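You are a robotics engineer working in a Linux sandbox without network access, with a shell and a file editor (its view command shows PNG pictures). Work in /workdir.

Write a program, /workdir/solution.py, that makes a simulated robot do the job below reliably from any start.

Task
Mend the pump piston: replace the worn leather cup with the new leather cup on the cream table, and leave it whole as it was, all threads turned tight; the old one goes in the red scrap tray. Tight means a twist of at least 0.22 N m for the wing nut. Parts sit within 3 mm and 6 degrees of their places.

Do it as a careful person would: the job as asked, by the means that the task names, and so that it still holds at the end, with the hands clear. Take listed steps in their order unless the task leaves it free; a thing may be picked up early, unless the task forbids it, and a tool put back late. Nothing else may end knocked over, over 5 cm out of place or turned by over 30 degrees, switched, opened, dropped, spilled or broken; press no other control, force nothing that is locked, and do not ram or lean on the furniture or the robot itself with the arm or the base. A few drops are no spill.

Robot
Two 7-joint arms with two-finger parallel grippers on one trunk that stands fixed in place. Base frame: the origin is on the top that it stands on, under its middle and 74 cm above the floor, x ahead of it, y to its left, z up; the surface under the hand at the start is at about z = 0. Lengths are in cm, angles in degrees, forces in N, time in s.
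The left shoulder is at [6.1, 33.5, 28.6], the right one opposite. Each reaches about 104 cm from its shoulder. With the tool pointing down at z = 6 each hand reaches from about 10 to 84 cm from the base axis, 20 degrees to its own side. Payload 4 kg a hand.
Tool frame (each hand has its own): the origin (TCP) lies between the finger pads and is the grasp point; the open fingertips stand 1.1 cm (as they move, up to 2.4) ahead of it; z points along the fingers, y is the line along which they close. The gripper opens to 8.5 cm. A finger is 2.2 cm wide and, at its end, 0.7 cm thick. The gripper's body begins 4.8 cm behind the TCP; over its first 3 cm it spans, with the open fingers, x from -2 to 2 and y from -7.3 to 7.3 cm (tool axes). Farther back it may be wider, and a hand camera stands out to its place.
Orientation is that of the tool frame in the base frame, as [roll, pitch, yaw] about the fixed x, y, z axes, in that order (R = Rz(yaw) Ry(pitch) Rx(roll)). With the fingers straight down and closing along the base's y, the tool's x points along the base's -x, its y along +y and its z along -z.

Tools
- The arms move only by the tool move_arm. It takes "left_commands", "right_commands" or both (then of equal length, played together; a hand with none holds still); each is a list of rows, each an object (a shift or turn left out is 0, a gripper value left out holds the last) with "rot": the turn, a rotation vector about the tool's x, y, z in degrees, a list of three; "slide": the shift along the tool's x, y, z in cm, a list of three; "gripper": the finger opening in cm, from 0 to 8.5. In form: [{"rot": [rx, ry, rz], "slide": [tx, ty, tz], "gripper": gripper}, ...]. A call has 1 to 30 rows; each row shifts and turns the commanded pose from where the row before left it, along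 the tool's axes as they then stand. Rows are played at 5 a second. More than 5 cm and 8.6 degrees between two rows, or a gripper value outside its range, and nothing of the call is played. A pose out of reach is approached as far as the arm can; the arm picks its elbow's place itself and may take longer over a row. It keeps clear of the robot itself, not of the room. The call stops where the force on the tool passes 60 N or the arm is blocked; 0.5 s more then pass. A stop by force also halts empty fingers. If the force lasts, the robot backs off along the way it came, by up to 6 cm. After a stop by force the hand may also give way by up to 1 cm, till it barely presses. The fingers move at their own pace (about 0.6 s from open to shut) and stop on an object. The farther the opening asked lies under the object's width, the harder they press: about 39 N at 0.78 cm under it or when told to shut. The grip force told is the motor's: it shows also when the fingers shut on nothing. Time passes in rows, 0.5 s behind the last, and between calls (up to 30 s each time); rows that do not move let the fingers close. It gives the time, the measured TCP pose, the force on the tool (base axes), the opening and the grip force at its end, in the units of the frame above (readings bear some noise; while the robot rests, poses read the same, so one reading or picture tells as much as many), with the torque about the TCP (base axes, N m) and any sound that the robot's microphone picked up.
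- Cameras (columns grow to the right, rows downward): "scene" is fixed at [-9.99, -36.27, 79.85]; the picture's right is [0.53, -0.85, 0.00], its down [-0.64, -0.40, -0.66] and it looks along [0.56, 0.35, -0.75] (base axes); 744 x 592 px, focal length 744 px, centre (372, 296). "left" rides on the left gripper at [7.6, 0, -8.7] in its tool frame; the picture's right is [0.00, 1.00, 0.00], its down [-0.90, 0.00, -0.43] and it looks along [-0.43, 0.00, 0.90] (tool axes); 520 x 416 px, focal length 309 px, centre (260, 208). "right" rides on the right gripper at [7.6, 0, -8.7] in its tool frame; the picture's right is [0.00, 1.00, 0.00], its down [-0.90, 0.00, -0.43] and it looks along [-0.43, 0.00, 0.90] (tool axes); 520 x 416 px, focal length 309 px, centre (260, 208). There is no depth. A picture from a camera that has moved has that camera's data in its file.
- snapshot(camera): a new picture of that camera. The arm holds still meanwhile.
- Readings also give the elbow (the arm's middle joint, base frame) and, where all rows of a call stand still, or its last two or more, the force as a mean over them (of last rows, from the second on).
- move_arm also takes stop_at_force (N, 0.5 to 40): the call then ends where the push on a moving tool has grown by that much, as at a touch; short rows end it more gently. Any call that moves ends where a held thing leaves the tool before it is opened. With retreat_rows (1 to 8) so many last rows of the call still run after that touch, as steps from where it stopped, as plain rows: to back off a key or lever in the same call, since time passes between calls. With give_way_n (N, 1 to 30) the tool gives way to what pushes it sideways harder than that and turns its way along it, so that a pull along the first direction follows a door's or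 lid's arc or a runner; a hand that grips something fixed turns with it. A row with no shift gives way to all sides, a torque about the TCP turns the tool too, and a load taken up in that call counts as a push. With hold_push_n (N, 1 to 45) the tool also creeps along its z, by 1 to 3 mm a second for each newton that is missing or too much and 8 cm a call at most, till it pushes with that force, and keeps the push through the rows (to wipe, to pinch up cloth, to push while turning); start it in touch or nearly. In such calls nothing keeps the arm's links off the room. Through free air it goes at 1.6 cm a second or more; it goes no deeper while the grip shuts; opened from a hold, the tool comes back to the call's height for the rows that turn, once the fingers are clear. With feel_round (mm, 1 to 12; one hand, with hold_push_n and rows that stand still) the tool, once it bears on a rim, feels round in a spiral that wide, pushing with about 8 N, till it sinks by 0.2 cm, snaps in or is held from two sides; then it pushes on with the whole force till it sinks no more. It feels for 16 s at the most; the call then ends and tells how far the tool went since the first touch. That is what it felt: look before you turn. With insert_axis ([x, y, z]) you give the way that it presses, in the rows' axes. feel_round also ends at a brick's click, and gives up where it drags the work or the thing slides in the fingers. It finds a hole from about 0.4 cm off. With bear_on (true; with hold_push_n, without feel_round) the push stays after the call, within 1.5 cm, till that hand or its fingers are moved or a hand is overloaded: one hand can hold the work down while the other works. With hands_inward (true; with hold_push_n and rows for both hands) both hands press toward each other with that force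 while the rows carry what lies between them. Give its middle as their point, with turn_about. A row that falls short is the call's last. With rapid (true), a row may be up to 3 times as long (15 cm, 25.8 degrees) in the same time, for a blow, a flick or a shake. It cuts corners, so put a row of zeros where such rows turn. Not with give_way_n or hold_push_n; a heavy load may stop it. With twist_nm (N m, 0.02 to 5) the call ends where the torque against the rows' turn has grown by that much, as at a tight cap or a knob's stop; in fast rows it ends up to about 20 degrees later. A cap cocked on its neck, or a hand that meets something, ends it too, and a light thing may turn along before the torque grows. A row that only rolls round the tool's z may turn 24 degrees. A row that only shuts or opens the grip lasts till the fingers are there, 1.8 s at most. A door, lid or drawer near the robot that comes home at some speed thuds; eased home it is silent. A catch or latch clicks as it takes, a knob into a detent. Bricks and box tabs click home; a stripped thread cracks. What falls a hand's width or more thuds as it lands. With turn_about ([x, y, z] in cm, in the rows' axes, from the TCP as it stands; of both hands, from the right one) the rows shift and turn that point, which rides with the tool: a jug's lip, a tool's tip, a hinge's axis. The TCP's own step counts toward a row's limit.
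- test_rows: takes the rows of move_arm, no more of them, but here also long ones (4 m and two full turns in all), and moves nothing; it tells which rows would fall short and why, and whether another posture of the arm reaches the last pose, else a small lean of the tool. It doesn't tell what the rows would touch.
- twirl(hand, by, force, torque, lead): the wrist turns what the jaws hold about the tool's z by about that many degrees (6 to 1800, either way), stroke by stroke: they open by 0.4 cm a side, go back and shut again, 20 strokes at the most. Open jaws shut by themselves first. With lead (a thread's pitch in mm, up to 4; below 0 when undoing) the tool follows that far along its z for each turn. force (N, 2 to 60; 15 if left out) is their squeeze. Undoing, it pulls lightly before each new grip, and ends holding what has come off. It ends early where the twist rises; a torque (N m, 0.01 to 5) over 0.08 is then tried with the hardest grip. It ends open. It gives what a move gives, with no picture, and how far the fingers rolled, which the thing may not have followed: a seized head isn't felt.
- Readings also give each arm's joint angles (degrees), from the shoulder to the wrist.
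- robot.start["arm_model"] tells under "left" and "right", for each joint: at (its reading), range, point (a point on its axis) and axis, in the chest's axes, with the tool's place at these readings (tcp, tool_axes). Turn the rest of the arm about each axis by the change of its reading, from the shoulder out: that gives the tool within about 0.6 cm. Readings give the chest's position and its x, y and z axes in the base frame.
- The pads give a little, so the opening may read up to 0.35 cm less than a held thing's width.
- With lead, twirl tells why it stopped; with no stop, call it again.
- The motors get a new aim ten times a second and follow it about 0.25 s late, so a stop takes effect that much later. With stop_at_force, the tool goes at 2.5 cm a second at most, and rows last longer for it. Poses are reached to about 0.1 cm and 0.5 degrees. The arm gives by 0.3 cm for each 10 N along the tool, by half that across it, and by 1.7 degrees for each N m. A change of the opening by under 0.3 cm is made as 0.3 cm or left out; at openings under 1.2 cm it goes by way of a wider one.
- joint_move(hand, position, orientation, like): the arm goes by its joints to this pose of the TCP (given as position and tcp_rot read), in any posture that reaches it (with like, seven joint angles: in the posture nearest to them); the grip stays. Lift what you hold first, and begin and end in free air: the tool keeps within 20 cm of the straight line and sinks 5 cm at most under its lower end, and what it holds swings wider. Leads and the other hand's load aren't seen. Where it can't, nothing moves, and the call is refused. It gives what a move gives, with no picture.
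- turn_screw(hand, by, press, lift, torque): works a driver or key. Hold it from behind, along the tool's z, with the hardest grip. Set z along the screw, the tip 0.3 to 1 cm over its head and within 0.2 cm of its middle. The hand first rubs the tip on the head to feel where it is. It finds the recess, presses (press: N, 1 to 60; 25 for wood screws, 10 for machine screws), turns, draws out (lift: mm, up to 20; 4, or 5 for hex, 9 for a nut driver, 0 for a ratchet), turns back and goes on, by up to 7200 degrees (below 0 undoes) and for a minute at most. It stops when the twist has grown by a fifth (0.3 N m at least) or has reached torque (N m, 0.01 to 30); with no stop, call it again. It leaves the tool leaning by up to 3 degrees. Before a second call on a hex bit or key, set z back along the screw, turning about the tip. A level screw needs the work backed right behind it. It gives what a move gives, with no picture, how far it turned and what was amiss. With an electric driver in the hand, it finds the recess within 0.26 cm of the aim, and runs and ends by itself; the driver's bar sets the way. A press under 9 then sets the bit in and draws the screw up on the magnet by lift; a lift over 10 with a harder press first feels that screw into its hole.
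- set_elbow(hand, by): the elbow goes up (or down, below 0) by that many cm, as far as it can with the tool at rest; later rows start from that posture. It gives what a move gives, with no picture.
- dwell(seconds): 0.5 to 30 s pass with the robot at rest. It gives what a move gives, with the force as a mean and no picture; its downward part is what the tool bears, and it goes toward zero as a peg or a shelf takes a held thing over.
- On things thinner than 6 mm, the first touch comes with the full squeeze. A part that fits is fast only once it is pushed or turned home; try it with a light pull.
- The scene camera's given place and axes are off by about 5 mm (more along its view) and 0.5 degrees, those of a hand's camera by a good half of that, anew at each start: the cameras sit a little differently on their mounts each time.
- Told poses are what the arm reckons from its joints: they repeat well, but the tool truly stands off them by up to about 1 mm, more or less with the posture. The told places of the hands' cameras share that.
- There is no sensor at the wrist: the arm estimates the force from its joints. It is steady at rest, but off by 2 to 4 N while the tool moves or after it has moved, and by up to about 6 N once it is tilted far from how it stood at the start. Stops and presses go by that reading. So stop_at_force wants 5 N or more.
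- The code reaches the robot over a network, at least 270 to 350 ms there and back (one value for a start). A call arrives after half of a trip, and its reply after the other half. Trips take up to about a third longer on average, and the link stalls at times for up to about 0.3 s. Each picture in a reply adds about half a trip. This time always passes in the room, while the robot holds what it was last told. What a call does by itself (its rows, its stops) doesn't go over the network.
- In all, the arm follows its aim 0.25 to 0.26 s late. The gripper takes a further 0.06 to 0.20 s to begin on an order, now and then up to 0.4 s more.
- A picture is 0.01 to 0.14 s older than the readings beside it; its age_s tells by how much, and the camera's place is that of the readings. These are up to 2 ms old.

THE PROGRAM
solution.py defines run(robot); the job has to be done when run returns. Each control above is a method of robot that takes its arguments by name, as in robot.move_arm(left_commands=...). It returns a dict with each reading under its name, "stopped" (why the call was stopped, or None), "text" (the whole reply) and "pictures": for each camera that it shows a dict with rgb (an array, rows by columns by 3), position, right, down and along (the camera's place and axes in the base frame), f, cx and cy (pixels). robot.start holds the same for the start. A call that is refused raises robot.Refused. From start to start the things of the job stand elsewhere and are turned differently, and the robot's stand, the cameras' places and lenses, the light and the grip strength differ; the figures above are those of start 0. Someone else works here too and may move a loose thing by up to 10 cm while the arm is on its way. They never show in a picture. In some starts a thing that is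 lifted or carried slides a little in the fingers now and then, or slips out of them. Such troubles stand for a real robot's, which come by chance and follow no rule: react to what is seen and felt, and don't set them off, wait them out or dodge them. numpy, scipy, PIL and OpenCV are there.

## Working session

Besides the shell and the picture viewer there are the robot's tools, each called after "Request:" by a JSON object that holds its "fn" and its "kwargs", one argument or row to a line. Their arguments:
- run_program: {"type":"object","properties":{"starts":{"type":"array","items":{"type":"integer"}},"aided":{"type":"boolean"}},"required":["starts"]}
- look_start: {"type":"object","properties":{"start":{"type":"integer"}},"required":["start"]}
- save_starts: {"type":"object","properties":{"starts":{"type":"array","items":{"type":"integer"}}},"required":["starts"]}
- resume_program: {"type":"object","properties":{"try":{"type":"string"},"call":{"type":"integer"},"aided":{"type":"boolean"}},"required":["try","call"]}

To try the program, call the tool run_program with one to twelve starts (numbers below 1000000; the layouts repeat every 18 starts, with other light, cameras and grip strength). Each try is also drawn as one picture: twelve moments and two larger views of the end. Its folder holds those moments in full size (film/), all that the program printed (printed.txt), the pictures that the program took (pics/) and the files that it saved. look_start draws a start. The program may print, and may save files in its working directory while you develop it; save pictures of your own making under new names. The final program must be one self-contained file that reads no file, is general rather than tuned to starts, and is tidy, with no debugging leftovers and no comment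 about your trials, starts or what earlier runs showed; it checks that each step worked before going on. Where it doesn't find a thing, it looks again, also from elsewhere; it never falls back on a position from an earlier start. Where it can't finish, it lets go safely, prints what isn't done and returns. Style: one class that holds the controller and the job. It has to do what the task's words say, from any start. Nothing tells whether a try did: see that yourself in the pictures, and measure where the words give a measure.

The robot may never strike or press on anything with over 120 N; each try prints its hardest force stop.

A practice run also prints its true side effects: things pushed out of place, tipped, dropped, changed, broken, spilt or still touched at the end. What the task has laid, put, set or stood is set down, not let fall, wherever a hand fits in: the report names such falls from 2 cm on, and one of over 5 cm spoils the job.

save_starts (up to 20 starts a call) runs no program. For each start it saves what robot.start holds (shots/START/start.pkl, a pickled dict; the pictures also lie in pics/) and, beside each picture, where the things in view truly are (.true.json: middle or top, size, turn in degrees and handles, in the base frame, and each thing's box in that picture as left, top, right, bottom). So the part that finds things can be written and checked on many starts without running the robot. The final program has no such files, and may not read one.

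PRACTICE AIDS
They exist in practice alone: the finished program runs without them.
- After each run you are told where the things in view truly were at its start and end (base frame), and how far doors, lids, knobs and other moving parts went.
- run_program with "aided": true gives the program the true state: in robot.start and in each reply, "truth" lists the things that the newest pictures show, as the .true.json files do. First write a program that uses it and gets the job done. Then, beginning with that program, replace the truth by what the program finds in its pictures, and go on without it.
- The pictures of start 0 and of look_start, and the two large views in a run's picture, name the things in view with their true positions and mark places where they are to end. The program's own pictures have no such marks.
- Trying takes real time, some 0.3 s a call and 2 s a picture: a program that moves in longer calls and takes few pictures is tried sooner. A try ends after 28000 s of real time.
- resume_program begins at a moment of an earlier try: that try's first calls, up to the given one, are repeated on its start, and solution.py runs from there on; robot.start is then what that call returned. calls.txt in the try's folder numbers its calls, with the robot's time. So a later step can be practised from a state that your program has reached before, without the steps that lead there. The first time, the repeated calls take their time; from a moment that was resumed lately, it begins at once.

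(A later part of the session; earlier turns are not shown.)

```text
truly, at the start (base frame, cm): leather cup middle [45.0, -1.5, 5.0], turned 0.0 degrees; piston spacer middle [45.0, -1.5, 5.7], turned 0.0 degrees; leather cup middle [34.4, 6.4, 0.8], turned -170.0 degrees; brass follower middle [45.0, -1.5, 8.4], turned 0.0 degrees; wing nut middle [45.0, -1.5, 10.6], turned 0.0 degrees; worn leather cup middle [45.0, -1.5, 7.6], turned 0.0 degrees; pump scrap top [72.0, 3.5, 0.4], turned 0.0 degrees; leaflet middle [50.2, 28.5, 13.3], turned 3.0 degrees; red scrap tray middle [72.0, 3.5, 1.2], turned 0.0 degrees
truly, at the end (base frame, cm): leather cup middle [45.0, -1.5, 5.0], turned 0.0 degrees; piston spacer middle [45.0, -1.5, 5.7], turned 0.0 degrees; leather cup middle [45.0, -1.5, 7.6], turned 161.0 degrees; brass follower middle [45.0, -1.5, 8.4], turned 8.0 degrees; wing nut middle [45.0, -1.5, 11.3], turned 149.0 degrees; worn leather cup middle [70.6, 3.1, 1.2], turned 46.0 degrees; pump scrap top [72.0, 3.5, 0.4], turned 0.0 degrees; leaflet middle [50.2, 28.5, 13.3], turned 3.0 degrees; red scrap tray middle [72.0, 3.5, 1.2], turned 0.0 degrees
0.1] M [0.26, -0.11, -0.03] 2.08 27.0 j7 16.5 el [16.51, -4.1, 57.31] 
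    -155.0
225 tight 379.5 [44.99, -1.51, 12.96] psi -163 F [0.5, 0.2, -0.6] M [0.01, -0.14, -0.18] 2.08 26.7 j7 13.1 el [16.39, -3.89, 57.2] 
    -159.0
226 tight 380.5 [44.99, -1.51, 12.95] psi -167 F [-0.8, -1.5, 0.0] M [0.15, -0.14, -0.09] 2.08 27.0 j7 9.5 el [16.31, -3.73, 56.98] 
    -163.0
227 tight 381.5 [44.99, -1.51, 12.95] psi -171 F [0.2, -0.1, -0.2] M [-0.03, -0.02, -0.08] 2.08 26.4 j7 6.4 el [16.12, -3.2, 56.51] 
    -167.0
228 tight 382.7 [44.99, -1.51, 12.95] psi -175 F [0.8, -0.6, 0.2] M [0.09, 0.14, -0.03] 2.08 26.8 j7 2.9 el [16.01, -2.99, 56.3] 
    -171.0
229 tight 383.7 [44.99, -1.51, 12.95] psi -179 F [0.3, -2.2, -0.5] M [0.3, 0.02, 0.1] 2.08 26.4 j7 -0.7 el [15.9, -2.7, 56.1] 
    -175.0
230 tight 384.7 [44.99, -1.51, 12.95] psi 177 F [0.3, -0.4, 0.1] M [0.19, -0.07, 0.12] 2.08 26.8 j7 -4.3 el [15.81, -2.49, 55.9] 
    -179.0
231 tight 385.7 [44.99, -1.51, 12.94] psi 173 F [-0.4, -1.4, 0.0] M [0.23, -0.14, 0.05] 2.08 27.0 j7 -7.9 el [15.7, -2.31, 55.69] 
    177.0
232 tight 386.7 [45.0, -1.5, 12.94] psi 169 F [-0.2, -1.2, 0.0] M [0.08, 0.06, -0.11] 2.08 26.5 j7 -11.4 el [15.59, -1.9, 55.3] 
    173.0
233 tight 387.7 [44.99, -1.51, 12.94] psi 165 F [0.2, -1.6, 0.6] M [0.25, 0.14, -0.23] 2.08 26.9 j7 -14.8 el [15.41, -1.8, 55.18] 
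    169.0
234 tight 388.7 [44.99, -1.52, 12.94] psi 161 F [0.1, -0.3, -0.8] M [0.03, 0.08, -0.24] 2.08 26.8 j7 -18.2 el [15.31, -1.6, 55.01] 
    165.0
235 tight 389.7 [44.99, -1.51, 12.94] psi 157 F [-1.0, -1.0, -0.5] M [0.11, -0.08, -0.12] 2.08 26.7 j7 -22.2 el [15.31, -1.4, 54.7] 
    161.0
236 tight 390.7 [44.99, -1.51, 12.94] psi 153 F [0.2, -1.4, -0.4] M [0.13, 0.11, -0.04] 2.08 26.6 j7 -25.2 el [15.19, -0.99, 54.3] 
    157.0
237 tight 391.7 [44.99, -1.52, 12.94] psi 149 F [0.4, -1.3, -0.1] M [0.14, 0.14, -0.09] 2.08 26.7 j7 -28.8 el [15.11, -0.79, 54.09] 
    153.0
238 tight 392.7 [44.99, -1.52, 12.93] psi 145 F [0.3, 0.2, 0.8] M [-0.01, 0.06, -0.07] 2.08 27.1 j7 -32.5 el [14.99, -0.6, 53.89] 
    149.0
239 snap tight
240 open 394.7 [44.99, -1.52, 12.93] psi 145 F [0.2, 0.0, 0.6] M [-0.02, 0.05, -0.09] 4.0 0.1 j7 -32.5 el [14.99, -0.6, 53.89] 
241 to 395.9 [44.92, -1.49, 19.11] psi 145 F [0.9, 0.2, -1.2] M [0.02, 0.17, -0.1] 4.0 0.1 j7 -36.2 el [14.01, -2.29, 56.29] 
242 snap done
243 to 397.9 [45.18, -1.54, 29.95] psi 145 F [0.1, -0.5, 0.1] M [0.13, -0.02, -0.2] 4.0 0.2 j7 -41.8 el [14.1, -5.59, 59.49] 
244 snap end
245 snap end

start 4: the program ran to its end; ended at 500 s after 274 calls; force stops 0; side effects: none; picture: runs/012_start4/film.png
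truly, at the start (base frame, cm): leather cup middle [45.0, -6.5, 5.0], turned 0.0 degrees; piston spacer middle [45.0, -6.5, 5.7], turned 0.0 degrees; leather cup middle [32.7, -14.6, 0.8], turned -31.0 degrees; brass follower middle [45.0, -6.5, 8.4], turned 0.0 degrees; wing nut middle [45.0, -6.5, 10.6], turned 0.0 degrees; worn leather cup middle [45.0, -6.5, 7.6], turned 0.0 degrees; pump scrap top [72.0, -1.5, 0.4], turned 0.0 degrees; leaflet middle [40.0, 21.9, 13.3], turned -18.0 degrees; red scrap tray middle [72.0, -1.5, 1.2], turned 0.0 degrees
truly, at the end (base frame, cm): leather cup middle [45.0, -6.5, 5.0], turned 0.0 degrees; piston spacer middle [45.0, -6.5, 5.7], turned 0.0 degrees; leather cup middle [45.0, -6.5, 7.6], turned -47.0 degrees; brass follower middle [45.0, -6.5, 8.4], turned -1.0 degrees; wing nut middle [45.0, -6.5, 10.6], turned -49.0 degrees; worn leather cup middle [72.1, -1.4, 1.2], turned -137.0 degrees; pump scrap top [72.0, -1.4, 0.4], turned 0.0 degrees; leaflet middle [40.0, 21.9, 13.3], turned -18.0 degrees; red scrap tray middle [72.0, -1.4, 1.2], turned 0.0 degrees
e': [5.2, 2.1, 2.1], 'yaw': -48.0, 'tilt': 0, 'foot_top_z': [9.9, 12.0]}
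247 run 446.7 [45.11, -6.57, 12.47] psi 129 F [1.8, -3.6, 3.5] M [0.06, -0.22, 0.14] 2.06 32.2 j7 -73.1 el [22.79, -16.3, 63.4] 
    {'name': 'wing nut', 'centre': [45.0, -6.5, 10.9], 'size': [5.2, 2.1, 2.1], 'yaw': 132.0, 'tilt': 0, 'foot_top_z': [9.8, 11.9]}
251 run 457.8 [45.06, -6.57, 12.46] psi 129 F [2.4, -3.6, 3.3] M [0.03, -0.04, 0.07] 2.06 31.9 j7 -74.4 el [22.81, -16.49, 63.51] 
    {'name': 'wing nut', 'centre': [45.0, -6.5, 10.8], 'size': [5.2, 2.1, 2.1], 'yaw': -48.0, 'tilt': 0, 'foot_top_z': [9.8, 11.9]}
255 run 470.0 [45.04, -6.52, 12.3] psi 129 F [-0.2, 0.6, 2.0] M [-0.2, -0.16, 0.05] 2.06 31.1 j7 -75.2 el [23.43, -17.01, 63.39] 
    {'name': 'wing nut', 'centre': [45.0, -6.5, 10.7], 'size': [5.2, 2.1, 2.1], 'yaw': 132.0, 'tilt': 0, 'foot_top_z': [9.7, 11.8]}
259 run 481.3 [44.95, -6.43, 12.26] psi 129 F [-0.8, 1.8, 4.1] M [0.0, -0.22, 0.2] 1.93 31.6 j7 -75.1 el [23.39, -17.1, 63.5] 
    {'name': 'wing nut', 'centre': [45.0, -6.5, 10.6], 'size': [5.2, 2.1, 2.1], 'yaw': -28.0, 'tilt': 0, 'foot_top_z': [9.6, 11.7]}
263 run 489.9 [44.98, -6.36, 12.19] psi -70 F [-1.0, 0.9, 0.6] M [-0.11, -0.19, 0.14] 1.99 31.6 j7 57.1 el [30.42, -26.7, 62.3] ['stopped in row 3 (right hand): the torque grew by the amount asked; the commanded pose is now the measured one']
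    {'name': 'wing nut', 'centre': [45.0, -6.5, 10.6], 'size': [5.2, 2.1, 2.1], 'yaw': -42.0, 'tilt': 0, 'foot_top_z': [9.6, 11.7]}
264 tight 490.9 [45.0, -6.41, 12.18] psi -73 F [0.6, 0.1, -0.3] M [-0.24, 0.0, 0.4] 2.03 31.5 j7 54.4 el [30.3, -26.51, 62.39] 
    -42.0
265 tight 491.9 [45.0, -6.45, 12.21] psi -77 F [-0.3, -1.0, -0.1] M [-0.27, -0.24, 0.86] 2.06 31.9 j7 51.6 el [30.1, -26.38, 62.49] 
    -42.0
266 tight 492.9 [45.0, -6.46, 12.21] psi -80 F [-0.9, -2.7, -1.0] M [-0.06, -0.44, 0.86] 2.13 31.7 j7 48.6 el [29.9, -26.09, 62.51] 
    -45.0
267 tight 494.0 [45.01, -6.46, 12.21] psi -84 F [-0.1, -2.3, 0.3] M [-0.31, -0.57, 1.06] 2.13 31.7 j7 45.3 el [29.7, -25.77, 62.58] 
    -49.0
268 snap tight
269 open 495.7 [45.0, -6.37, 12.2] psi -86 F [-1.3, -0.8, 1.3] M [0.08, -0.26, 0.04] 3.99 0.0 j7 44.1 el [29.7, -25.77, 62.58] 
270 to 497.0 [44.96, -6.58, 19.03] psi -86 F [-1.1, 0.4, 0.1] M [-0.09, -0.08, 0.02] 3.99 0.0 j7 46.5 el [26.72, -27.3, 64.81] 
271 snap done
272 to 499.1 [44.99, -6.42, 30.02] psi -86 F [-0.4, -0.9, 0.0] M [0.05, -0.27, 0.04] 3.99 0.1 j7 49.6 el [23.29, -28.49, 66.69] 
273 snap end
274 snap end

start 5: the program ran to its end; ended at 479 s after 266 calls; force stops 0; side effects: none; picture: runs/012_start5/film.png
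truly, at the start (base frame, cm): leather cup middle [28.5, 5.0, 5.0], turned -90.0 degrees; piston spacer middle [28.5, 5.0, 5.7], turned -90.0 degrees; leather cup middle [35.9, 17.5, 0.8], turned -65.0 degrees; brass follower middle [28.5, 5.0, 8.4], turned -90.0 degrees; wing nut middle [28.5, 5.0, 10.6], turned -90.0 degrees; worn leather cup middle [28.5, 5.0, 7.6], turned -90.0 degrees; pump scrap top [33.5, -22.0, 0.4], turned -90.0 degrees; red scrap tray middle [33.5, -22.0, 1.2], turned -90.0 degrees; leaflet middle [58.8, 15.1, 13.3], turned -78.0 degrees; pump barrel middle [65.9, -45.0, 10.8], turned -140.0 degrees
truly, at the end (base frame, cm): leather cup middle [28.5, 5.0, 5.0], turned -90.0 degrees; leather cup middle [28.5, 5.0, 7.6], turned -61.0 degrees; brass follower middle [28.5, 5.0, 8.4], turned -70.0 degrees; wing nut middle [28.5, 5.0, 10.6], turned -16.0 degrees; worn leather cup middle [33.6, -22.0, 1.2], turned -174.0 degrees; pump scrap top [33.5, -22.0, 0.4], turned -90.0 degrees; leaflet middle [58.8, 15.1, 13.3], turned -78.0 degrees; red scrap tray middle [33.5, -22.0, 1.2], turned -90.0 degrees
04, 12.58] psi 167 F [-3.6, -0.2, -1.1] M [-0.01, -0.12, -0.04] 2.07 27.1 j7 -72.3 el [17.49, -15.21, 64.9] 
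    {'name': 'wing nut', 'centre': [28.5, 5.0, 11.0], 'size': [5.2, 2.1, 2.1], 'yaw': -9.0, 'tilt': 0, 'foot_top_z': [9.9, 12.0]}
240 run 426.0 [28.47, 5.03, 12.42] psi 168 F [0.3, 2.9, 1.1] M [0.1, 0.04, 0.04] 2.07 26.4 j7 -71.6 el [17.59, -15.1, 64.91] 
    {'name': 'wing nut', 'centre': [28.5, 5.0, 10.9], 'size': [5.2, 2.1, 2.1], 'yaw': 172.0, 'tilt': 0, 'foot_top_z': [9.8, 11.9]}
244 run 438.5 [28.46, 5.06, 12.37] psi 168 F [-1.8, -1.1, 2.1] M [0.17, -0.13, 0.13] 2.07 26.8 j7 -72.6 el [17.41, -15.01, 64.8] 
    {'name': 'wing nut', 'centre': [28.5, 5.0, 10.8], 'size': [5.2, 2.1, 2.1], 'yaw': -8.0, 'tilt': 0, 'foot_top_z': [9.8, 11.9]}
248 run 449.8 [28.5, 5.02, 12.24] psi 167 F [-1.9, 3.4, -2.4] M [-0.04, -0.12, 0.11] 2.07 26.8 j7 -71.7 el [17.6, -15.12, 64.9] 
    {'name': 'wing nut', 'centre': [28.5, 5.0, 10.7], 'size': [5.2, 2.1, 2.1], 'yaw': 174.0, 'tilt': 0, 'foot_top_z': [9.7, 11.8]}
252 run 460.9 [28.53, 5.02, 12.15] psi 168 F [1.0, 0.7, -1.5] M [-0.1, 0.21, 0.17] 1.96 27.0 j7 -71.5 el [17.6, -14.89, 64.82] 
    {'name': 'wing nut', 'centre': [28.5, 5.0, 10.6], 'size': [5.2, 2.1, 2.1], 'yaw': 11.0, 'tilt': 0, 'foot_top_z': [9.6, 11.7]}
256 run 469.7 [28.41, 5.08, 12.21] psi -42 F [-1.0, 2.1, -1.7] M [0.02, -0.14, -0.01] 2.0 26.5 j7 50.7 el [27.9, -19.9, 62.09] ['stopped in row 4 (right hand): the torque grew by the amount asked; the commanded pose is now the measured one']
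    {'name': 'wing nut', 'centre': [28.5, 5.0, 10.6], 'size': [5.2, 2.1, 2.1], 'yaw': -13.0, 'tilt': 0, 'foot_top_z': [9.6, 11.7]}
257 tight 470.7 [28.45, 5.05, 12.21] psi -45 F [0.5, 0.5, -1.9] M [0.11, -0.01, 0.3] 2.05 26.5 j7 47.8 el [27.59, -19.81, 62.21] 
    -13.0
258 tight 471.7 [28.49, 5.02, 12.19] psi -48 F [0.6, 0.1, -1.5] M [-0.03, 0.03, 0.8] 2.07 27.0 j7 45.4 el [27.4, -19.7, 62.3] 
    -13.0
259 tight 472.8 [28.5, 5.01, 12.19] psi -51 F [1.6, 0.2, -2.9] M [-0.01, -0.27, 1.34] 2.16 26.7 j7 42.8 el [27.1, -19.7, 62.39] 
    -15.0
260 snap tight
261 open 474.8 [28.5, 5.02, 12.18] psi -54 F [-0.1, 0.1, -2.4] M [0.08, -0.03, 0.0] 4.05 0.1 j7 40.8 el [26.9, -19.6, 62.49] 
262 to 476.1 [28.47, 5.01, 19.12] psi -54 F [-0.8, 0.5, -1.9] M [-0.02, -0.25, -0.09] 4.05 0.1 j7 45.2 el [24.6, -22.38, 64.8] 
263 snap done
264 to 478.1 [28.51, 5.1, 29.92] psi -54 F [-0.7, 0.2, -3.2] M [-0.05, -0.11, 0.16] 4.05 0.0 j7 50.3 el [21.49, -24.91, 66.91] 
265 snap end
266 snap end

start 6: the program ran to its end; ended at 185 s after 101 calls; force stops 0; side effects: none; picture: runs/012_start6/film.png
truly, at the start (base frame, cm): leather cup middle [40.0, -6.5, 5.0], turned 0.0 degrees; piston spacer middle [40.0, -6.5, 5.7], turned 0.0 degrees; leather cup middle [38.8, 4.5, 0.8], turned 57.0 degrees; brass follower middle [40.0, -6.5, 8.4], turned 0.0 degrees; wing nut middle [40.0, -6.5, 10.6], turned 0.0 degrees; worn leather cup middle [40.0, -6.5, 7.6], turned 0.0 degrees; pump scrap top [67.0, -1.5, 0.4], turned 0.0 degrees; leaflet middle [41.4, 24.7, 13.3], turned 4.0 degrees; red scrap tray middle [67.0, -1.5, 1.2], turned 0.0 degrees
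truly, at the end (base frame, cm): leather cup middle [40.0, -6.5, 5.0], turned 0.0 degrees; piston spacer middle [40.0, -6.5, 5.7], turned 0.0 degrees; leather cup middle [38.8, 4.5, 0.8], turned 57.0 degrees; brass follower middle [40.0, -6.5, 8.4], turned 0.0 degrees; wing nut middle [40.1, -14.3, 0.9], turned 40.0 degrees; worn leather cup middle [40.0, -6.5, 7.6], turned 0.0 degrees; pump scrap top [67.0, -1.5, 0.4], turned 0.0 degrees; red scrap tray middle [67.0, -1.5, 1.2], turned 0.0 degrees; leaflet middle [41.4, 24.7, 13.3], turned 4.0 degrees
 M [-0.25, 0.05, 0.12] 1.92 25.4 j7 106.1 el [33.21, -32.21, 60.69] 
   pull 0.0 [1.8, 2.6, -10.5] [40.0, -6.5, 11.4] 158.0 mid [ 0.   -0.02]
77 undo 152.3 [40.01, -6.55, 13.03] psi 0 F [-0.4, 2.7, -1.2] M [-0.43, 0.15, -0.05] 1.92 26.1 j7 105.7 el [33.1, -32.29, 60.8] 
   pull 0.0 [0.8, 3.6, -9.4] [40.0, -6.5, 11.5] -22.0 mid [-0.02 -0.04]
83 undo 165.4 [39.97, -6.52, 13.18] psi 0 F [1.1, 0.4, 1.2] M [-0.23, 0.01, -0.07] 1.92 25.6 j7 106.0 el [33.07, -32.22, 60.8] 
  ** moved wing nut [40.  -6.5 11.6] -> [40.  -6.5 11.9] tilt 0 yaw 158.0 t 166.8
   pull 0.29 [0.4, 0.2, 0.8] [40.0, -6.5, 11.9] 158.0 mid [-0.03 -0.  ]
  ** held wing nut rel [-0.01  0.05  1.57] tilt 0 yaw 158.0 at [40.0, -6.5, 11.9] t 166.8
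85 snap freed
86 lift 168.6 [39.95, -6.54, 14.61] psi 0 F [0.8, 0.9, -0.1] M [-0.12, 0.32, -0.06] 1.92 25.6 j7 107.2 el [32.4, -32.6, 61.29] 
87 snap lifted wing nut
yaw [   4.  -125.9    4. ] mid -126
88 rise 170.0 [40.06, -6.52, 15.56] psi 0 F [0.9, 1.5, 0.0] M [-0.11, 0.22, -0.02] 1.92 25.5 j7 108.3 el [32.08, -33.0, 61.61] 
89 over 173.3 [42.89, -17.46, 15.54] psi -102 F [-0.1, 1.2, 0.7] M [-0.32, 0.03, 0.21] 0.0 21.1 j7 38.5 el [24.49, -33.4, 66.4] ['heard: thud', 'stopped in row 14 (right hand): the held thing left the tool; the commanded pose is now the measured one']
  ** held wing nut rel [ 2.5  -3.29 14.64] tilt 128 yaw 40.0 at [40.2, -14.3, 0.9] t 173.3
LOST wing nut {'name': 'wing nut', 'centre': [40.2, -14.3, 0.9], 'size': [5.2, 2.1, 2.1], 'yaw': 40.0, 'tilt': 128, 'foot_top_z': [-0.6, 2.4]}
90 snap lost wing nut
92 to 176.6 [42.89, -17.45, 22.03] psi -102 F [-0.3, 1.5, -0.1] M [-0.21, 0.11, -0.11] 0.0 20.5 j7 42.4 el [20.69, -34.09, 68.0] 
93 snap lost high wing nut
94 snap lost
{'name': 'wing nut', 'centre': [40.1, -14.3, 0.9], 'size': [5.2, 2.1, 2.1], 'yaw': 40.0, 'tilt': 129, 'foot_top_z': [-0.6, 2.3]}
yaw [   1.7 -140.     1.7] mid -139
95 over 179.3 [40.08, -14.34, 16.92] psi -140 F [-0.2, 0.2, 1.5] M [-0.19, -0.07, 0.07] 4.48 0.1 j7 -0.2 el [21.81, -30.29, 67.51] 
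96 snap high wing nut
97 low 181.1 [40.09, -14.19, 8.0] psi -140 F [0.9, 0.6, 1.1] M [-0.08, 0.09, 0.07] 4.48 0.2 j7 -4.6 el [27.51, -27.71, 64.41] 
98 snap low wing nut
NOT UPRIGHT {'name': 'wing nut', 'centre': [40.1, -14.3, 0.9], 'size': [5.2, 2.1, 2.1], 'yaw': 40.0, 'tilt': 129, 'foot_top_z': [-0.6, 2.3]}
99 to 184.5 [40.11, -14.41, 12.02] psi -50 F [-0.2, 0.5, 0.4] M [-0.28, 0.06, 0.0] 4.48 0.1 j7 69.4 el [29.08, -35.6, 63.59] 
100 snap odd wing nut
101 snap odd
END odd

start 7: the program ran to its end; ended at 460 s after 262 calls; force stops 0; side effects: none; picture: runs/012_start7/film.png
truly, at the start (base frame, cm): leather cup middle [40.0, -6.5, 5.0], turned 0.0 degrees; piston spacer middle [40.0, -6.5, 5.7], turned 0.0 degrees; leather cup middle [37.7, 6.5, 0.8], turned 162.0 degrees; brass follower middle [40.0, -6.5, 8.4], turned 0.0 degrees; wing nut middle [40.0, -6.5, 10.6], turned 0.0 degrees; worn leather cup middle [40.0, -6.5, 7.6], turned 0.0 degrees; pump scrap top [67.0, -1.5, 0.4], turned 0.0 degrees; leaflet middle [40.4, 25.4, 13.3], turned -8.0 degrees
truly, at the end (base frame, cm): leather cup middle [40.0, -6.5, 5.0], turned 0.0 degrees; piston spacer middle [40.0, -6.5, 5.7], turned 0.0 degrees; leather cup middle [40.0, -6.6, 7.6], turned 158.0 degrees; brass follower middle [40.0, -6.5, 8.4], turned 12.0 degrees; wing nut middle [40.0, -6.5, 10.6], turned -38.0 degrees; worn leather cup middle [67.0, -1.4, 1.2], turned 34.0 degrees; pump scrap top [67.0, -1.5, 0.4], turned 0.0 degrees; leaflet middle [40.4, 25.4, 13.3], turned -8.0 degrees; red scrap tray middle [67.0, -1.5, 1.2], turned 0.0 degrees
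w': 143.0, 'tilt': 0, 'foot_top_z': [9.8, 11.9]}
237 run 417.4 [40.05, -6.57, 12.42] psi 142 F [3.2, -0.5, 2.9] M [-0.19, -0.1, -0.02] 2.08 32.9 j7 -70.3 el [21.4, -19.4, 65.29] 
    {'name': 'wing nut', 'centre': [40.0, -6.5, 10.8], 'size': [5.2, 2.1, 2.1], 'yaw': -37.0, 'tilt': 0, 'foot_top_z': [9.7, 11.9]}
241 run 428.4 [40.01, -6.56, 12.36] psi 142 F [-2.3, -0.1, 3.0] M [-0.09, -0.33, -0.18] 2.08 32.7 j7 -70.3 el [21.19, -19.1, 65.3] 
    {'name': 'wing nut', 'centre': [40.0, -6.5, 10.7], 'size': [5.2, 2.1, 2.1], 'yaw': 142.0, 'tilt': 0, 'foot_top_z': [9.7, 11.8]}
245 run 439.3 [39.95, -6.48, 12.25] psi 142 F [-2.6, -1.7, 3.7] M [0.28, -0.31, -0.03] 1.95 32.6 j7 -70.3 el [21.3, -18.9, 65.2] 
    {'name': 'wing nut', 'centre': [40.0, -6.5, 10.6], 'size': [5.2, 2.1, 2.1], 'yaw': -14.0, 'tilt': 0, 'foot_top_z': [9.6, 11.7]}
249 run 447.6 [39.98, -6.51, 12.23] psi -51 F [-2.0, -1.4, 0.9] M [0.12, -0.08, 0.07] 1.99 32.7 j7 66.6 el [29.3, -28.2, 63.31] ['stopped in row 2 (right hand): the torque grew by the amount asked; the commanded pose is now the measured one']
    {'name': 'wing nut', 'centre': [40.0, -6.5, 10.6], 'size': [5.2, 2.1, 2.1], 'yaw': -25.0, 'tilt': 0, 'foot_top_z': [9.6, 11.7]}
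250 tight 448.6 [39.98, -6.51, 12.23] psi -55 F [-0.2, -0.5, 0.0] M [0.04, 0.03, 0.24] 1.99 32.8 j7 64.0 el [29.2, -28.0, 63.39] 
    -25.0
251 tight 449.6 [40.0, -6.53, 12.22] psi -58 F [-0.8, 0.0, 0.4] M [-0.17, -0.17, 0.34] 2.04 32.0 j7 60.9 el [28.91, -27.8, 63.5] 
    -25.0
252 tight 450.6 [40.0, -6.53, 12.22] psi -62 F [-0.2, -1.3, 0.0] M [-0.07, -0.12, 0.57] 2.04 32.6 j7 58.0 el [28.71, -27.62, 63.6] 
    -28.0
253 tight 451.6 [40.0, -6.53, 12.22] psi -66 F [-0.5, 0.1, -0.2] M [-0.34, -0.02, 0.57] 2.08 33.0 j7 54.8 el [28.47, -27.39, 63.71] 
    -32.0
254 tight 452.6 [40.0, -6.54, 12.22] psi -69 F [-0.9, -1.1, 0.7] M [-0.09, 0.09, 0.85] 2.08 32.9 j7 52.0 el [28.31, -27.22, 63.81] 
    -34.0
255 tight 453.7 [40.0, -6.54, 12.22] psi -73 F [-0.3, -1.0, 2.1] M [-0.11, 0.19, 1.05] 2.12 32.9 j7 48.9 el [28.1, -27.01, 63.9] 
    -38.0
256 snap tight
257 open 455.5 [40.0, -6.53, 12.22] psi -75 F [-1.0, -0.8, 0.5] M [-0.04, -0.08, -0.21] 3.99 0.0 j7 47.3 el [28.01, -26.8, 63.9] 
258 to 456.9 [40.0, -6.54, 19.03] psi -75 F [-1.7, -1.0, 0.1] M [0.15, -0.21, -0.35] 3.99 0.1 j7 51.1 el [24.59, -28.8, 66.09] 
259 snap done
260 to 458.9 [39.92, -6.48, 30.04] psi -75 F [-1.1, 0.4, -1.3] M [0.06, -0.15, -0.39] 3.99 0.1 j7 55.4 el [20.6, -30.31, 68.0] 
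261 snap end
262 snap end

start 8: the program ran to its end; ended at 412 s after 247 calls; force stops 0; side effects: none; picture: runs/012_start8/film.png
truly, at the start (base frame, cm): leather cup middle [45.0, -1.5, 5.0], turned 0.0 degrees; piston spacer middle [45.0, -1.5, 5.7], turned 0.0 degrees; leather cup middle [45.0, -13.8, 0.8], turned 161.0 degrees; brass follower middle [45.0, -1.5, 8.4], turned 0.0 degrees; wing nut middle [45.0, -1.5, 10.6], turned 0.0 degrees; worn leather cup middle [45.0, -1.5, 7.6], turned 0.0 degrees; pump scrap top [72.0, 3.5, 0.4], turned 0.0 degrees; leaflet middle [44.0, 28.4, 13.3], turned -2.0 degrees
truly, at the end (base frame, cm): leather cup middle [45.0, -1.5, 5.0], turned 0.0 degrees; piston spacer middle [45.0, -1.5, 5.7], turned 0.0 degrees; leather cup middle [45.0, -1.5, 7.6], turned 167.0 degrees; brass follower middle [45.0, -1.5, 8.4], turned -31.0 degrees; wing nut middle [45.0, -1.5, 11.3], turned -157.0 degrees; worn leather cup middle [70.6, 3.1, 1.2], turned 44.0 degrees; pump scrap top [72.0, 3.5, 0.4], turned 0.0 degrees; leaflet middle [44.0, 28.4, 13.3], turned -2.0 degrees; red scrap tray middle [72.0, 3.5, 1.2], turned 0.0 degrees
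 [0.04, 0.09, 0.02] 2.08 36.4 j7 -91.6 el [14.2, 3.69, 47.49] 
    -101.0
227 tight 393.2 [45.02, -1.48, 12.97] psi 74 F [0.5, 0.9, 0.0] M [-0.08, -0.05, 0.0] 2.08 35.6 j7 -95.6 el [14.21, 3.78, 47.28] 
    -105.0
228 tight 394.2 [45.02, -1.48, 12.96] psi 70 F [0.7, 0.6, -0.7] M [0.09, 0.12, -0.07] 2.08 35.7 j7 -99.1 el [14.2, 4.08, 46.71] 
    -109.0
229 tight 395.2 [45.03, -1.48, 12.96] psi 66 F [0.5, -1.1, -1.5] M [0.3, 0.04, -0.1] 2.08 35.4 j7 -102.8 el [14.21, 4.21, 46.5] 
    -113.0
230 tight 396.2 [45.03, -1.48, 12.96] psi 62 F [0.2, 0.0, -0.2] M [0.05, -0.1, -0.17] 2.08 36.4 j7 -106.7 el [14.2, 4.3, 46.32] 
    -117.0
231 tight 397.2 [45.03, -1.48, 12.96] psi 58 F [0.8, -0.3, -0.4] M [0.12, -0.02, -0.11] 2.08 35.7 j7 -110.3 el [14.2, 4.39, 46.18] 
    -121.0
232 tight 398.2 [45.03, -1.49, 12.96] psi 54 F [0.3, 0.1, -0.6] M [0.12, -0.03, -0.05] 2.08 35.6 j7 -114.3 el [14.18, 4.59, 45.6] 
    -125.0
233 tight 399.2 [45.03, -1.49, 12.95] psi 50 F [-0.1, 0.2, -0.9] M [0.08, -0.09, -0.02] 2.08 35.7 j7 -117.9 el [14.21, 4.7, 45.51] 
    -129.0
234 tight 400.2 [45.03, -1.49, 12.95] psi 46 F [0.5, -0.6, -1.7] M [0.12, -0.03, -0.05] 2.08 35.6 j7 -121.9 el [14.2, 4.82, 45.29] 
    -133.0
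235 tight 401.2 [45.03, -1.49, 12.95] psi 42 F [0.3, -0.8, -0.2] M [0.12, -0.01, -0.05] 2.08 35.7 j7 -125.8 el [14.2, 4.81, 45.1] 
    -137.0
236 tight 402.2 [45.03, -1.49, 12.95] psi 38 F [-0.2, -0.2, -0.9] M [0.07, -0.13, 0.02] 2.08 36.0 j7 -129.5 el [14.29, 4.89, 44.91] 
    -141.0
237 tight 403.2 [45.03, -1.49, 12.95] psi 34 F [0.6, 0.3, -1.1] M [0.0, -0.04, -0.1] 2.08 35.8 j7 -133.1 el [14.32, 5.09, 44.42] 
    -145.0
238 tight 404.3 [45.03, -1.49, 12.94] psi 30 F [0.4, 0.2, -0.9] M [0.05, -0.03, -0.07] 2.08 35.9 j7 -137.0 el [14.32, 5.2, 44.2] 
    -149.0
239 tight 405.3 [45.03, -1.49, 12.94] psi 26 F [0.9, 0.6, -0.7] M [-0.03, -0.07, -0.09] 2.08 35.5 j7 -140.9 el [14.28, 5.3, 44.01] 
    -153.0
240 tight 406.3 [45.03, -1.49, 12.94] psi 22 F [-0.1, -0.4, -0.4] M [0.1, -0.18, -0.08] 2.08 35.7 j7 -144.7 el [14.28, 5.28, 43.91] 
    -157.0
241 snap tight
242 open 408.1 [45.03, -1.49, 12.94] psi 22 F [-0.7, 0.1, -0.7] M [-0.01, -0.28, -0.12] 3.99 0.0 j7 -145.0 el [14.28, 5.28, 43.91] 
243 to 409.5 [44.95, -1.59, 19.08] psi 22 F [0.6, 0.5, -1.2] M [0.16, -0.01, -0.23] 3.99 0.0 j7 -147.2 el [14.11, 4.0, 47.0] 
244 snap done
245 to 411.4 [45.02, -1.47, 29.95] psi 22 F [0.8, -0.7, -1.3] M [0.12, -0.02, -0.13] 3.99 0.0 j7 -154.3 el [14.79, 0.3, 52.8] 
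246 snap end
247 snap end

start 9: the program ran to its end; ended at 467 s after 266 calls; force stops 0; side effects: none; picture: runs/012_start9/film.png
truly, at the start (base frame, cm): leather cup middle [40.0, -6.5, 5.0], turned 0.0 degrees; piston spacer middle [40.0, -6.5, 5.7], turned 0.0 degrees; leather cup middle [32.7, 2.0, 0.8], turned 82.0 degrees; brass follower middle [40.0, -6.5, 8.4], turned 0.0 degrees; wing nut middle [40.0, -6.5, 10.6], turned 0.0 degrees; worn leather cup middle [40.0, -6.5, 7.6], turned 0.0 degrees; pump scrap top [67.0, -1.5, 0.4], turned 0.0 degrees; leaflet middle [46.2, 26.4, 13.3], turned 9.0 degrees
truly, at the end (base frame, cm): leather cup middle [40.0, -6.5, 5.0], turned 0.0 degrees; piston spacer middle [40.0, -6.5, 5.7], turned 0.0 degrees; leather cup middle [40.0, -6.5, 7.6], turned 68.0 degrees; brass follower middle [40.0, -6.6, 8.4], turned 11.0 degrees; wing nut middle [40.0, -6.5, 10.8], turned -78.0 degrees; worn leather cup middle [67.0, -1.6, 1.2], turned 26.0 degrees; pump scrap top [67.0, -1.5, 0.4], turned 0.0 degrees; leaflet middle [46.2, 26.4, 13.3], turned 9.0 degrees; red scrap tray middle [67.0, -1.5, 1.2], turned 0.0 degrees
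5, -0.5, -1.4] M [-0.04, -0.15, -0.11] 1.9 26.8 j7 65.0 el [32.0, -31.0, 61.58] 
    -22.0
246 tight 447.0 [39.95, -6.51, 12.49] psi -48 F [-0.1, 0.2, -0.9] M [-0.12, -0.01, -0.08] 1.9 27.1 j7 61.9 el [31.8, -30.69, 61.8] 
    -26.0
247 tight 448.1 [39.96, -6.5, 12.49] psi -52 F [0.8, 0.1, -0.8] M [-0.09, 0.13, -0.1] 1.9 26.7 j7 58.5 el [31.49, -30.5, 61.99] 
    -30.0
248 tight 449.1 [39.96, -6.5, 12.49] psi -56 F [-0.2, -0.4, -0.8] M [0.05, 0.05, 0.07] 1.9 26.4 j7 55.3 el [31.2, -30.18, 62.11] 
    -34.0
249 tight 450.2 [39.97, -6.49, 12.49] psi -60 F [-0.9, -1.5, -0.4] M [0.1, -0.03, -0.11] 1.9 26.5 j7 52.0 el [31.0, -30.01, 62.29] 
    -38.0
250 tight 451.3 [39.97, -6.49, 12.49] psi -64 F [-1.8, -1.9, -0.1] M [0.13, -0.24, 0.01] 1.9 26.6 j7 48.9 el [30.69, -29.68, 62.51] 
    -42.0
251 tight 452.3 [39.98, -6.49, 12.48] psi -68 F [-0.7, -1.6, -0.1] M [0.02, -0.03, -0.18] 1.9 26.4 j7 45.7 el [30.5, -29.48, 62.61] 
    -46.0
252 tight 453.4 [39.98, -6.49, 12.48] psi -72 F [0.3, -0.5, -1.1] M [-0.09, 0.06, 0.02] 1.9 27.2 j7 42.4 el [30.19, -29.31, 62.8] 
    -50.0
253 tight 454.5 [39.98, -6.49, 12.48] psi -76 F [1.3, -0.1, -1.5] M [0.03, 0.04, 0.04] 1.9 26.7 j7 39.3 el [30.0, -29.01, 62.91] 
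    -54.0
254 tight 455.5 [39.99, -6.49, 12.48] psi -80 F [1.5, 0.8, -1.1] M [-0.13, 0.21, 0.04] 1.9 26.5 j7 36.2 el [29.79, -28.8, 63.09] 
    -58.0
255 tight 456.6 [39.99, -6.49, 12.48] psi -84 F [0.2, 0.0, -1.8] M [-0.1, 0.06, -0.02] 1.9 26.6 j7 32.9 el [29.5, -28.5, 63.21] 
    -62.0
256 tight 457.6 [40.0, -6.49, 12.47] psi -88 F [2.7, 0.8, -1.9] M [-0.11, 0.14, -0.08] 1.9 27.2 j7 29.6 el [29.3, -28.28, 63.31] 
    -66.0
257 tight 458.7 [40.0, -6.49, 12.47] psi -92 F [2.5, 0.8, -1.2] M [0.11, -0.03, 0.06] 1.9 26.2 j7 26.3 el [29.0, -28.1, 63.52] 
    -70.0
258 tight 459.8 [40.0, -6.49, 12.47] psi -96 F [1.2, 1.1, -1.4] M [-0.06, -0.15, 0.05] 1.9 26.1 j7 22.9 el [28.7, -27.92, 63.6] 
    -74.0
259 tight 460.8 [40.0, -6.5, 12.47] psi -100 F [2.1, -0.1, -1.4] M [0.09, 0.01, 0.0] 1.9 26.5 j7 19.7 el [28.5, -27.69, 63.82] 
    -78.0
260 snap tight
261 open 462.6 [39.93, -6.5, 12.53] psi -100 F [-0.5, -0.7, -1.7] M [-0.13, -0.08, -0.04] 3.94 0.1 j7 19.7 el [28.4, -27.7, 63.8] 
262 to 464.0 [39.97, -6.55, 18.94] psi -100 F [-0.4, -0.7, -0.3] M [-0.16, -0.06, 0.13] 3.94 0.1 j7 23.9 el [25.38, -29.42, 65.7] 
263 snap done
264 to 466.0 [39.94, -6.47, 30.05] psi -100 F [-0.8, 0.0, -1.3] M [-0.16, 0.02, -0.11] 3.94 0.1 j7 28.8 el [21.1, -30.8, 67.8] 
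265 snap end
266 snap end

start 11: the program ran to its end; ended at 479 s after 270 calls; force stops 0; side effects: none; picture: runs/012_start11/film.png
truly, at the start (base frame, cm): leather cup middle [30.8, -18.7, 5.0], turned -45.0 degrees; piston spacer middle [30.8, -18.7, 5.7], turned -45.0 degrees; leather cup middle [40.1, -12.5, 0.8], turned 165.0 degrees; brass follower middle [30.8, -18.7, 8.4], turned -45.0 degrees; wing nut middle [30.8, -18.7, 10.6], turned -45.0 degrees; worn leather cup middle [30.8, -18.7, 7.6], turned -45.0 degrees; pump scrap top [53.4, -34.3, 0.4], turned -45.0 degrees; leaflet middle [51.9, 11.0, 13.3], turned -55.0 degrees; red scrap tray middle [53.4, -34.3, 1.2], turned -45.0 degrees
truly, at the end (base frame, cm): leather cup middle [30.8, -18.7, 5.0], turned -45.0 degrees; piston spacer middle [30.8, -18.7, 5.7], turned -45.0 degrees; leather cup middle [30.8, -18.8, 7.6], turned 171.0 degrees; brass follower middle [30.8, -18.7, 8.4], turned -55.0 degrees; wing nut middle [30.8, -18.7, 10.6], turned -37.0 degrees; worn leather cup middle [53.5, -34.4, 1.2], turned -30.0 degrees; pump scrap top [53.4, -34.3, 0.4], turned -45.0 degrees; red scrap tray middle [53.4, -34.3, 1.2], turned -45.0 degrees; leaflet middle [51.9, 11.0, 13.3], turned -55.0 degrees
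2.1], 'yaw': -36.0, 'tilt': 0, 'foot_top_z': [9.9, 12.0]}
243 run 427.2 [30.75, -18.71, 12.54] psi 142 F [-3.1, 1.7, -0.5] M [0.02, -0.23, -0.05] 2.08 23.2 j7 -66.4 el [15.51, -28.1, 69.29] 
    {'name': 'wing nut', 'centre': [30.8, -18.7, 10.9], 'size': [5.2, 2.1, 2.1], 'yaw': 146.0, 'tilt': 0, 'foot_top_z': [9.8, 11.9]}
247 run 438.1 [30.78, -18.73, 12.48] psi 142 F [-0.8, -1.6, 3.1] M [0.18, -0.15, -0.02] 2.08 22.7 j7 -67.2 el [15.5, -28.0, 69.29] 
    {'name': 'wing nut', 'centre': [30.8, -18.7, 10.8], 'size': [5.2, 2.1, 2.1], 'yaw': -34.0, 'tilt': 0, 'foot_top_z': [9.8, 11.9]}
251 run 449.0 [30.73, -18.69, 12.37] psi 142 F [-1.6, 2.2, 3.3] M [0.03, 0.07, -0.04] 2.08 23.1 j7 -66.4 el [15.5, -27.9, 69.29] 
    {'name': 'wing nut', 'centre': [30.8, -18.7, 10.7], 'size': [5.2, 2.1, 2.1], 'yaw': 146.0, 'tilt': 0, 'foot_top_z': [9.7, 11.8]}
255 run 460.0 [30.82, -18.78, 12.29] psi 142 F [0.2, -1.7, 2.9] M [-0.1, -0.15, -0.33] 2.01 23.0 j7 -67.2 el [15.41, -27.7, 69.19] 
    {'name': 'wing nut', 'centre': [30.8, -18.7, 10.6], 'size': [5.2, 2.1, 2.1], 'yaw': -20.0, 'tilt': 0, 'foot_top_z': [9.6, 11.7]}
259 run 468.5 [30.79, -18.71, 12.31] psi -58 F [-0.5, -0.3, 0.8] M [0.14, -0.15, 0.0] 2.01 23.0 j7 70.5 el [19.59, -33.81, 68.39] ['stopped in row 3 (right hand): the torque grew by the amount asked; the commanded pose is now the measured one']
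    {'name': 'wing nut', 'centre': [30.8, -18.7, 10.6], 'size': [5.2, 2.1, 2.1], 'yaw': -31.0, 'tilt': 0, 'foot_top_z': [9.6, 11.7]}
260 tight 469.5 [30.8, -18.71, 12.3] psi -62 F [-0.3, -0.5, 0.7] M [-0.01, -0.06, 0.2] 2.05 22.8 j7 67.6 el [19.41, -33.6, 68.51] 
    -31.0
261 tight 470.5 [30.79, -18.7, 12.3] psi -66 F [0.3, -1.1, 1.1] M [0.06, 0.02, 0.52] 2.08 22.7 j7 64.6 el [19.29, -33.5, 68.48] 
    -31.0
262 tight 471.5 [30.79, -18.7, 12.3] psi -69 F [0.9, -1.5, 0.7] M [-0.12, -0.11, 0.56] 2.11 22.7 j7 61.8 el [19.2, -33.3, 68.5] 
    -34.0
263 tight 472.5 [30.79, -18.7, 12.29] psi -73 F [-0.4, -2.2, 3.1] M [0.12, 0.02, 0.93] 2.11 22.3 j7 58.7 el [19.09, -33.1, 68.62] 
    -37.0
264 snap tight
265 open 474.4 [30.79, -18.7, 12.29] psi -75 F [-0.9, -0.4, 0.8] M [-0.02, -0.2, -0.08] 4.03 0.1 j7 57.2 el [18.99, -33.0, 68.58] 
266 to 475.7 [30.79, -18.73, 19.04] psi -75 F [0.4, -0.2, 0.4] M [-0.13, -0.01, -0.03] 4.03 0.1 j7 67.4 el [12.22, -34.09, 70.21] 
267 snap done
268 to 477.6 [30.71, -18.73, 29.97] psi -75 F [0.8, -0.4, 0.1] M [-0.01, 0.17, -0.14] 4.03 0.1 j7 77.3 el [4.5, -33.51, 70.59] 
269 snap end
270 snap end

start 13: the program ran to its end; ended at 459 s after 261 calls; force stops 0; side effects: none; picture: runs/012_start13/film.png
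truly, at the start (base frame, cm): leather cup middle [28.5, 5.0, 5.0], turned -90.0 degrees; piston spacer middle [28.5, 5.0, 5.7], turned -90.0 degrees; leather cup middle [32.2, 18.9, 0.8], turned -154.0 degrees; brass follower middle [28.5, 5.0, 8.4], turned -90.0 degrees; wing nut middle [28.5, 5.0, 10.6], turned -90.0 degrees; worn leather cup middle [28.5, 5.0, 7.6], turned -90.0 degrees; pump scrap top [33.5, -22.0, 0.4], turned -90.0 degrees; red scrap tray middle [33.5, -22.0, 1.2], turned -90.0 degrees; leaflet middle [56.2, 14.3, 13.3], turned -75.0 degrees; pump barrel middle [65.9, -45.0, 10.8], turned -140.0 degrees
truly, at the end (base frame, cm): leather cup middle [28.5, 5.0, 5.0], turned -90.0 degrees; leather cup middle [28.5, 5.0, 7.6], turned -153.0 degrees; brass follower middle [28.5, 5.0, 8.4], turned -91.0 degrees; wing nut middle [28.5, 5.0, 10.6], turned 2.0 degrees; worn leather cup middle [33.5, -22.0, 1.2], turned -167.0 degrees; pump scrap top [33.5, -22.0, 0.4], turned -90.0 degrees; leaflet middle [56.2, 14.3, 13.3], turned -75.0 degrees; red scrap tray middle [33.5, -22.0, 1.2], turned -90.0 degrees
'centre': [28.5, 5.0, 11.0], 'size': [5.2, 2.1, 2.1], 'yaw': 4.0, 'tilt': 0, 'foot_top_z': [9.9, 12.0]}
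234 run 404.9 [28.49, 5.01, 12.65] psi -176 F [-3.1, -1.7, 4.5] M [0.18, -0.2, 0.07] 2.08 27.7 j7 -56.7 el [17.99, -15.51, 64.91] 
    {'name': 'wing nut', 'centre': [28.5, 5.0, 10.9], 'size': [5.2, 2.1, 2.1], 'yaw': -176.0, 'tilt': 0, 'foot_top_z': [9.8, 11.9]}
238 run 416.3 [28.54, 5.03, 12.53] psi -176 F [2.7, 0.9, 0.3] M [-0.25, 0.01, 0.01] 2.08 27.7 j7 -56.9 el [17.91, -15.41, 64.91] 
    {'name': 'wing nut', 'centre': [28.5, 5.0, 10.8], 'size': [5.2, 2.1, 2.1], 'yaw': 4.0, 'tilt': 0, 'foot_top_z': [9.7, 11.9]}
242 run 429.1 [28.49, 5.0, 12.45] psi -176 F [-3.4, 0.3, 2.7] M [-0.16, 0.05, 0.01] 2.08 27.5 j7 -56.8 el [17.7, -15.19, 64.89] 
    {'name': 'wing nut', 'centre': [28.5, 5.0, 10.7], 'size': [5.2, 2.1, 2.1], 'yaw': -176.0, 'tilt': 0, 'foot_top_z': [9.7, 11.8]}
246 run 439.9 [28.48, 5.02, 12.33] psi -176 F [-1.4, 0.0, 1.1] M [-0.31, -0.11, 0.09] 1.91 28.1 j7 -56.2 el [17.7, -15.19, 64.89] 
    {'name': 'wing nut', 'centre': [28.5, 5.0, 10.6], 'size': [5.2, 2.1, 2.1], 'yaw': 27.0, 'tilt': 0, 'foot_top_z': [9.6, 11.7]}
250 run 448.5 [28.6, 4.96, 12.34] psi -19 F [-0.2, 0.7, 1.3] M [-0.32, 0.0, 0.14] 2.01 27.7 j7 72.4 el [29.01, -20.71, 61.6] ['stopped in row 3 (right hand): the torque grew by the amount asked; the commanded pose is now the measured one']
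    {'name': 'wing nut', 'centre': [28.5, 5.0, 10.6], 'size': [5.2, 2.1, 2.1], 'yaw': 8.0, 'tilt': 0, 'foot_top_z': [9.6, 11.7]}
251 tight 449.6 [28.56, 4.99, 12.35] psi -22 F [2.6, 1.4, 1.6] M [-0.11, 0.05, 0.25] 2.01 28.0 j7 69.4 el [28.7, -20.59, 61.79] 
    8.0
252 tight 450.6 [28.51, 5.01, 12.35] psi -26 F [1.1, 2.3, 1.5] M [-0.41, 0.21, 0.56] 2.05 27.9 j7 66.3 el [28.4, -20.41, 61.92] 
    8.0
253 tight 451.6 [28.5, 5.01, 12.34] psi -29 F [1.5, 2.3, 2.0] M [-0.43, 0.28, 0.88] 2.08 27.9 j7 63.8 el [28.08, -20.3, 62.0] 
    6.0
254 tight 452.6 [28.51, 5.01, 12.33] psi -33 F [2.3, 1.5, 2.9] M [-0.51, 0.57, 0.95] 2.11 28.5 j7 60.2 el [27.79, -20.19, 62.2] 
    2.0
255 snap tight
256 open 454.3 [28.5, 5.01, 12.33] psi -34 F [1.9, 2.3, 1.1] M [-0.35, 0.28, 0.03] 3.99 0.0 j7 59.2 el [27.71, -20.11, 62.32] 
257 to 455.5 [28.55, 4.94, 19.03] psi -34 F [-0.6, 2.0, 0.2] M [-0.31, -0.11, -0.11] 3.99 0.0 j7 63.6 el [25.39, -22.91, 64.5] 
258 snap done
259 to 457.6 [28.4, 5.12, 29.98] psi -35 F [0.1, -0.5, 0.3] M [-0.07, 0.08, -0.02] 3.99 0.0 j7 68.0 el [22.09, -25.09, 66.59] 
260 snap end
261 snap end
```

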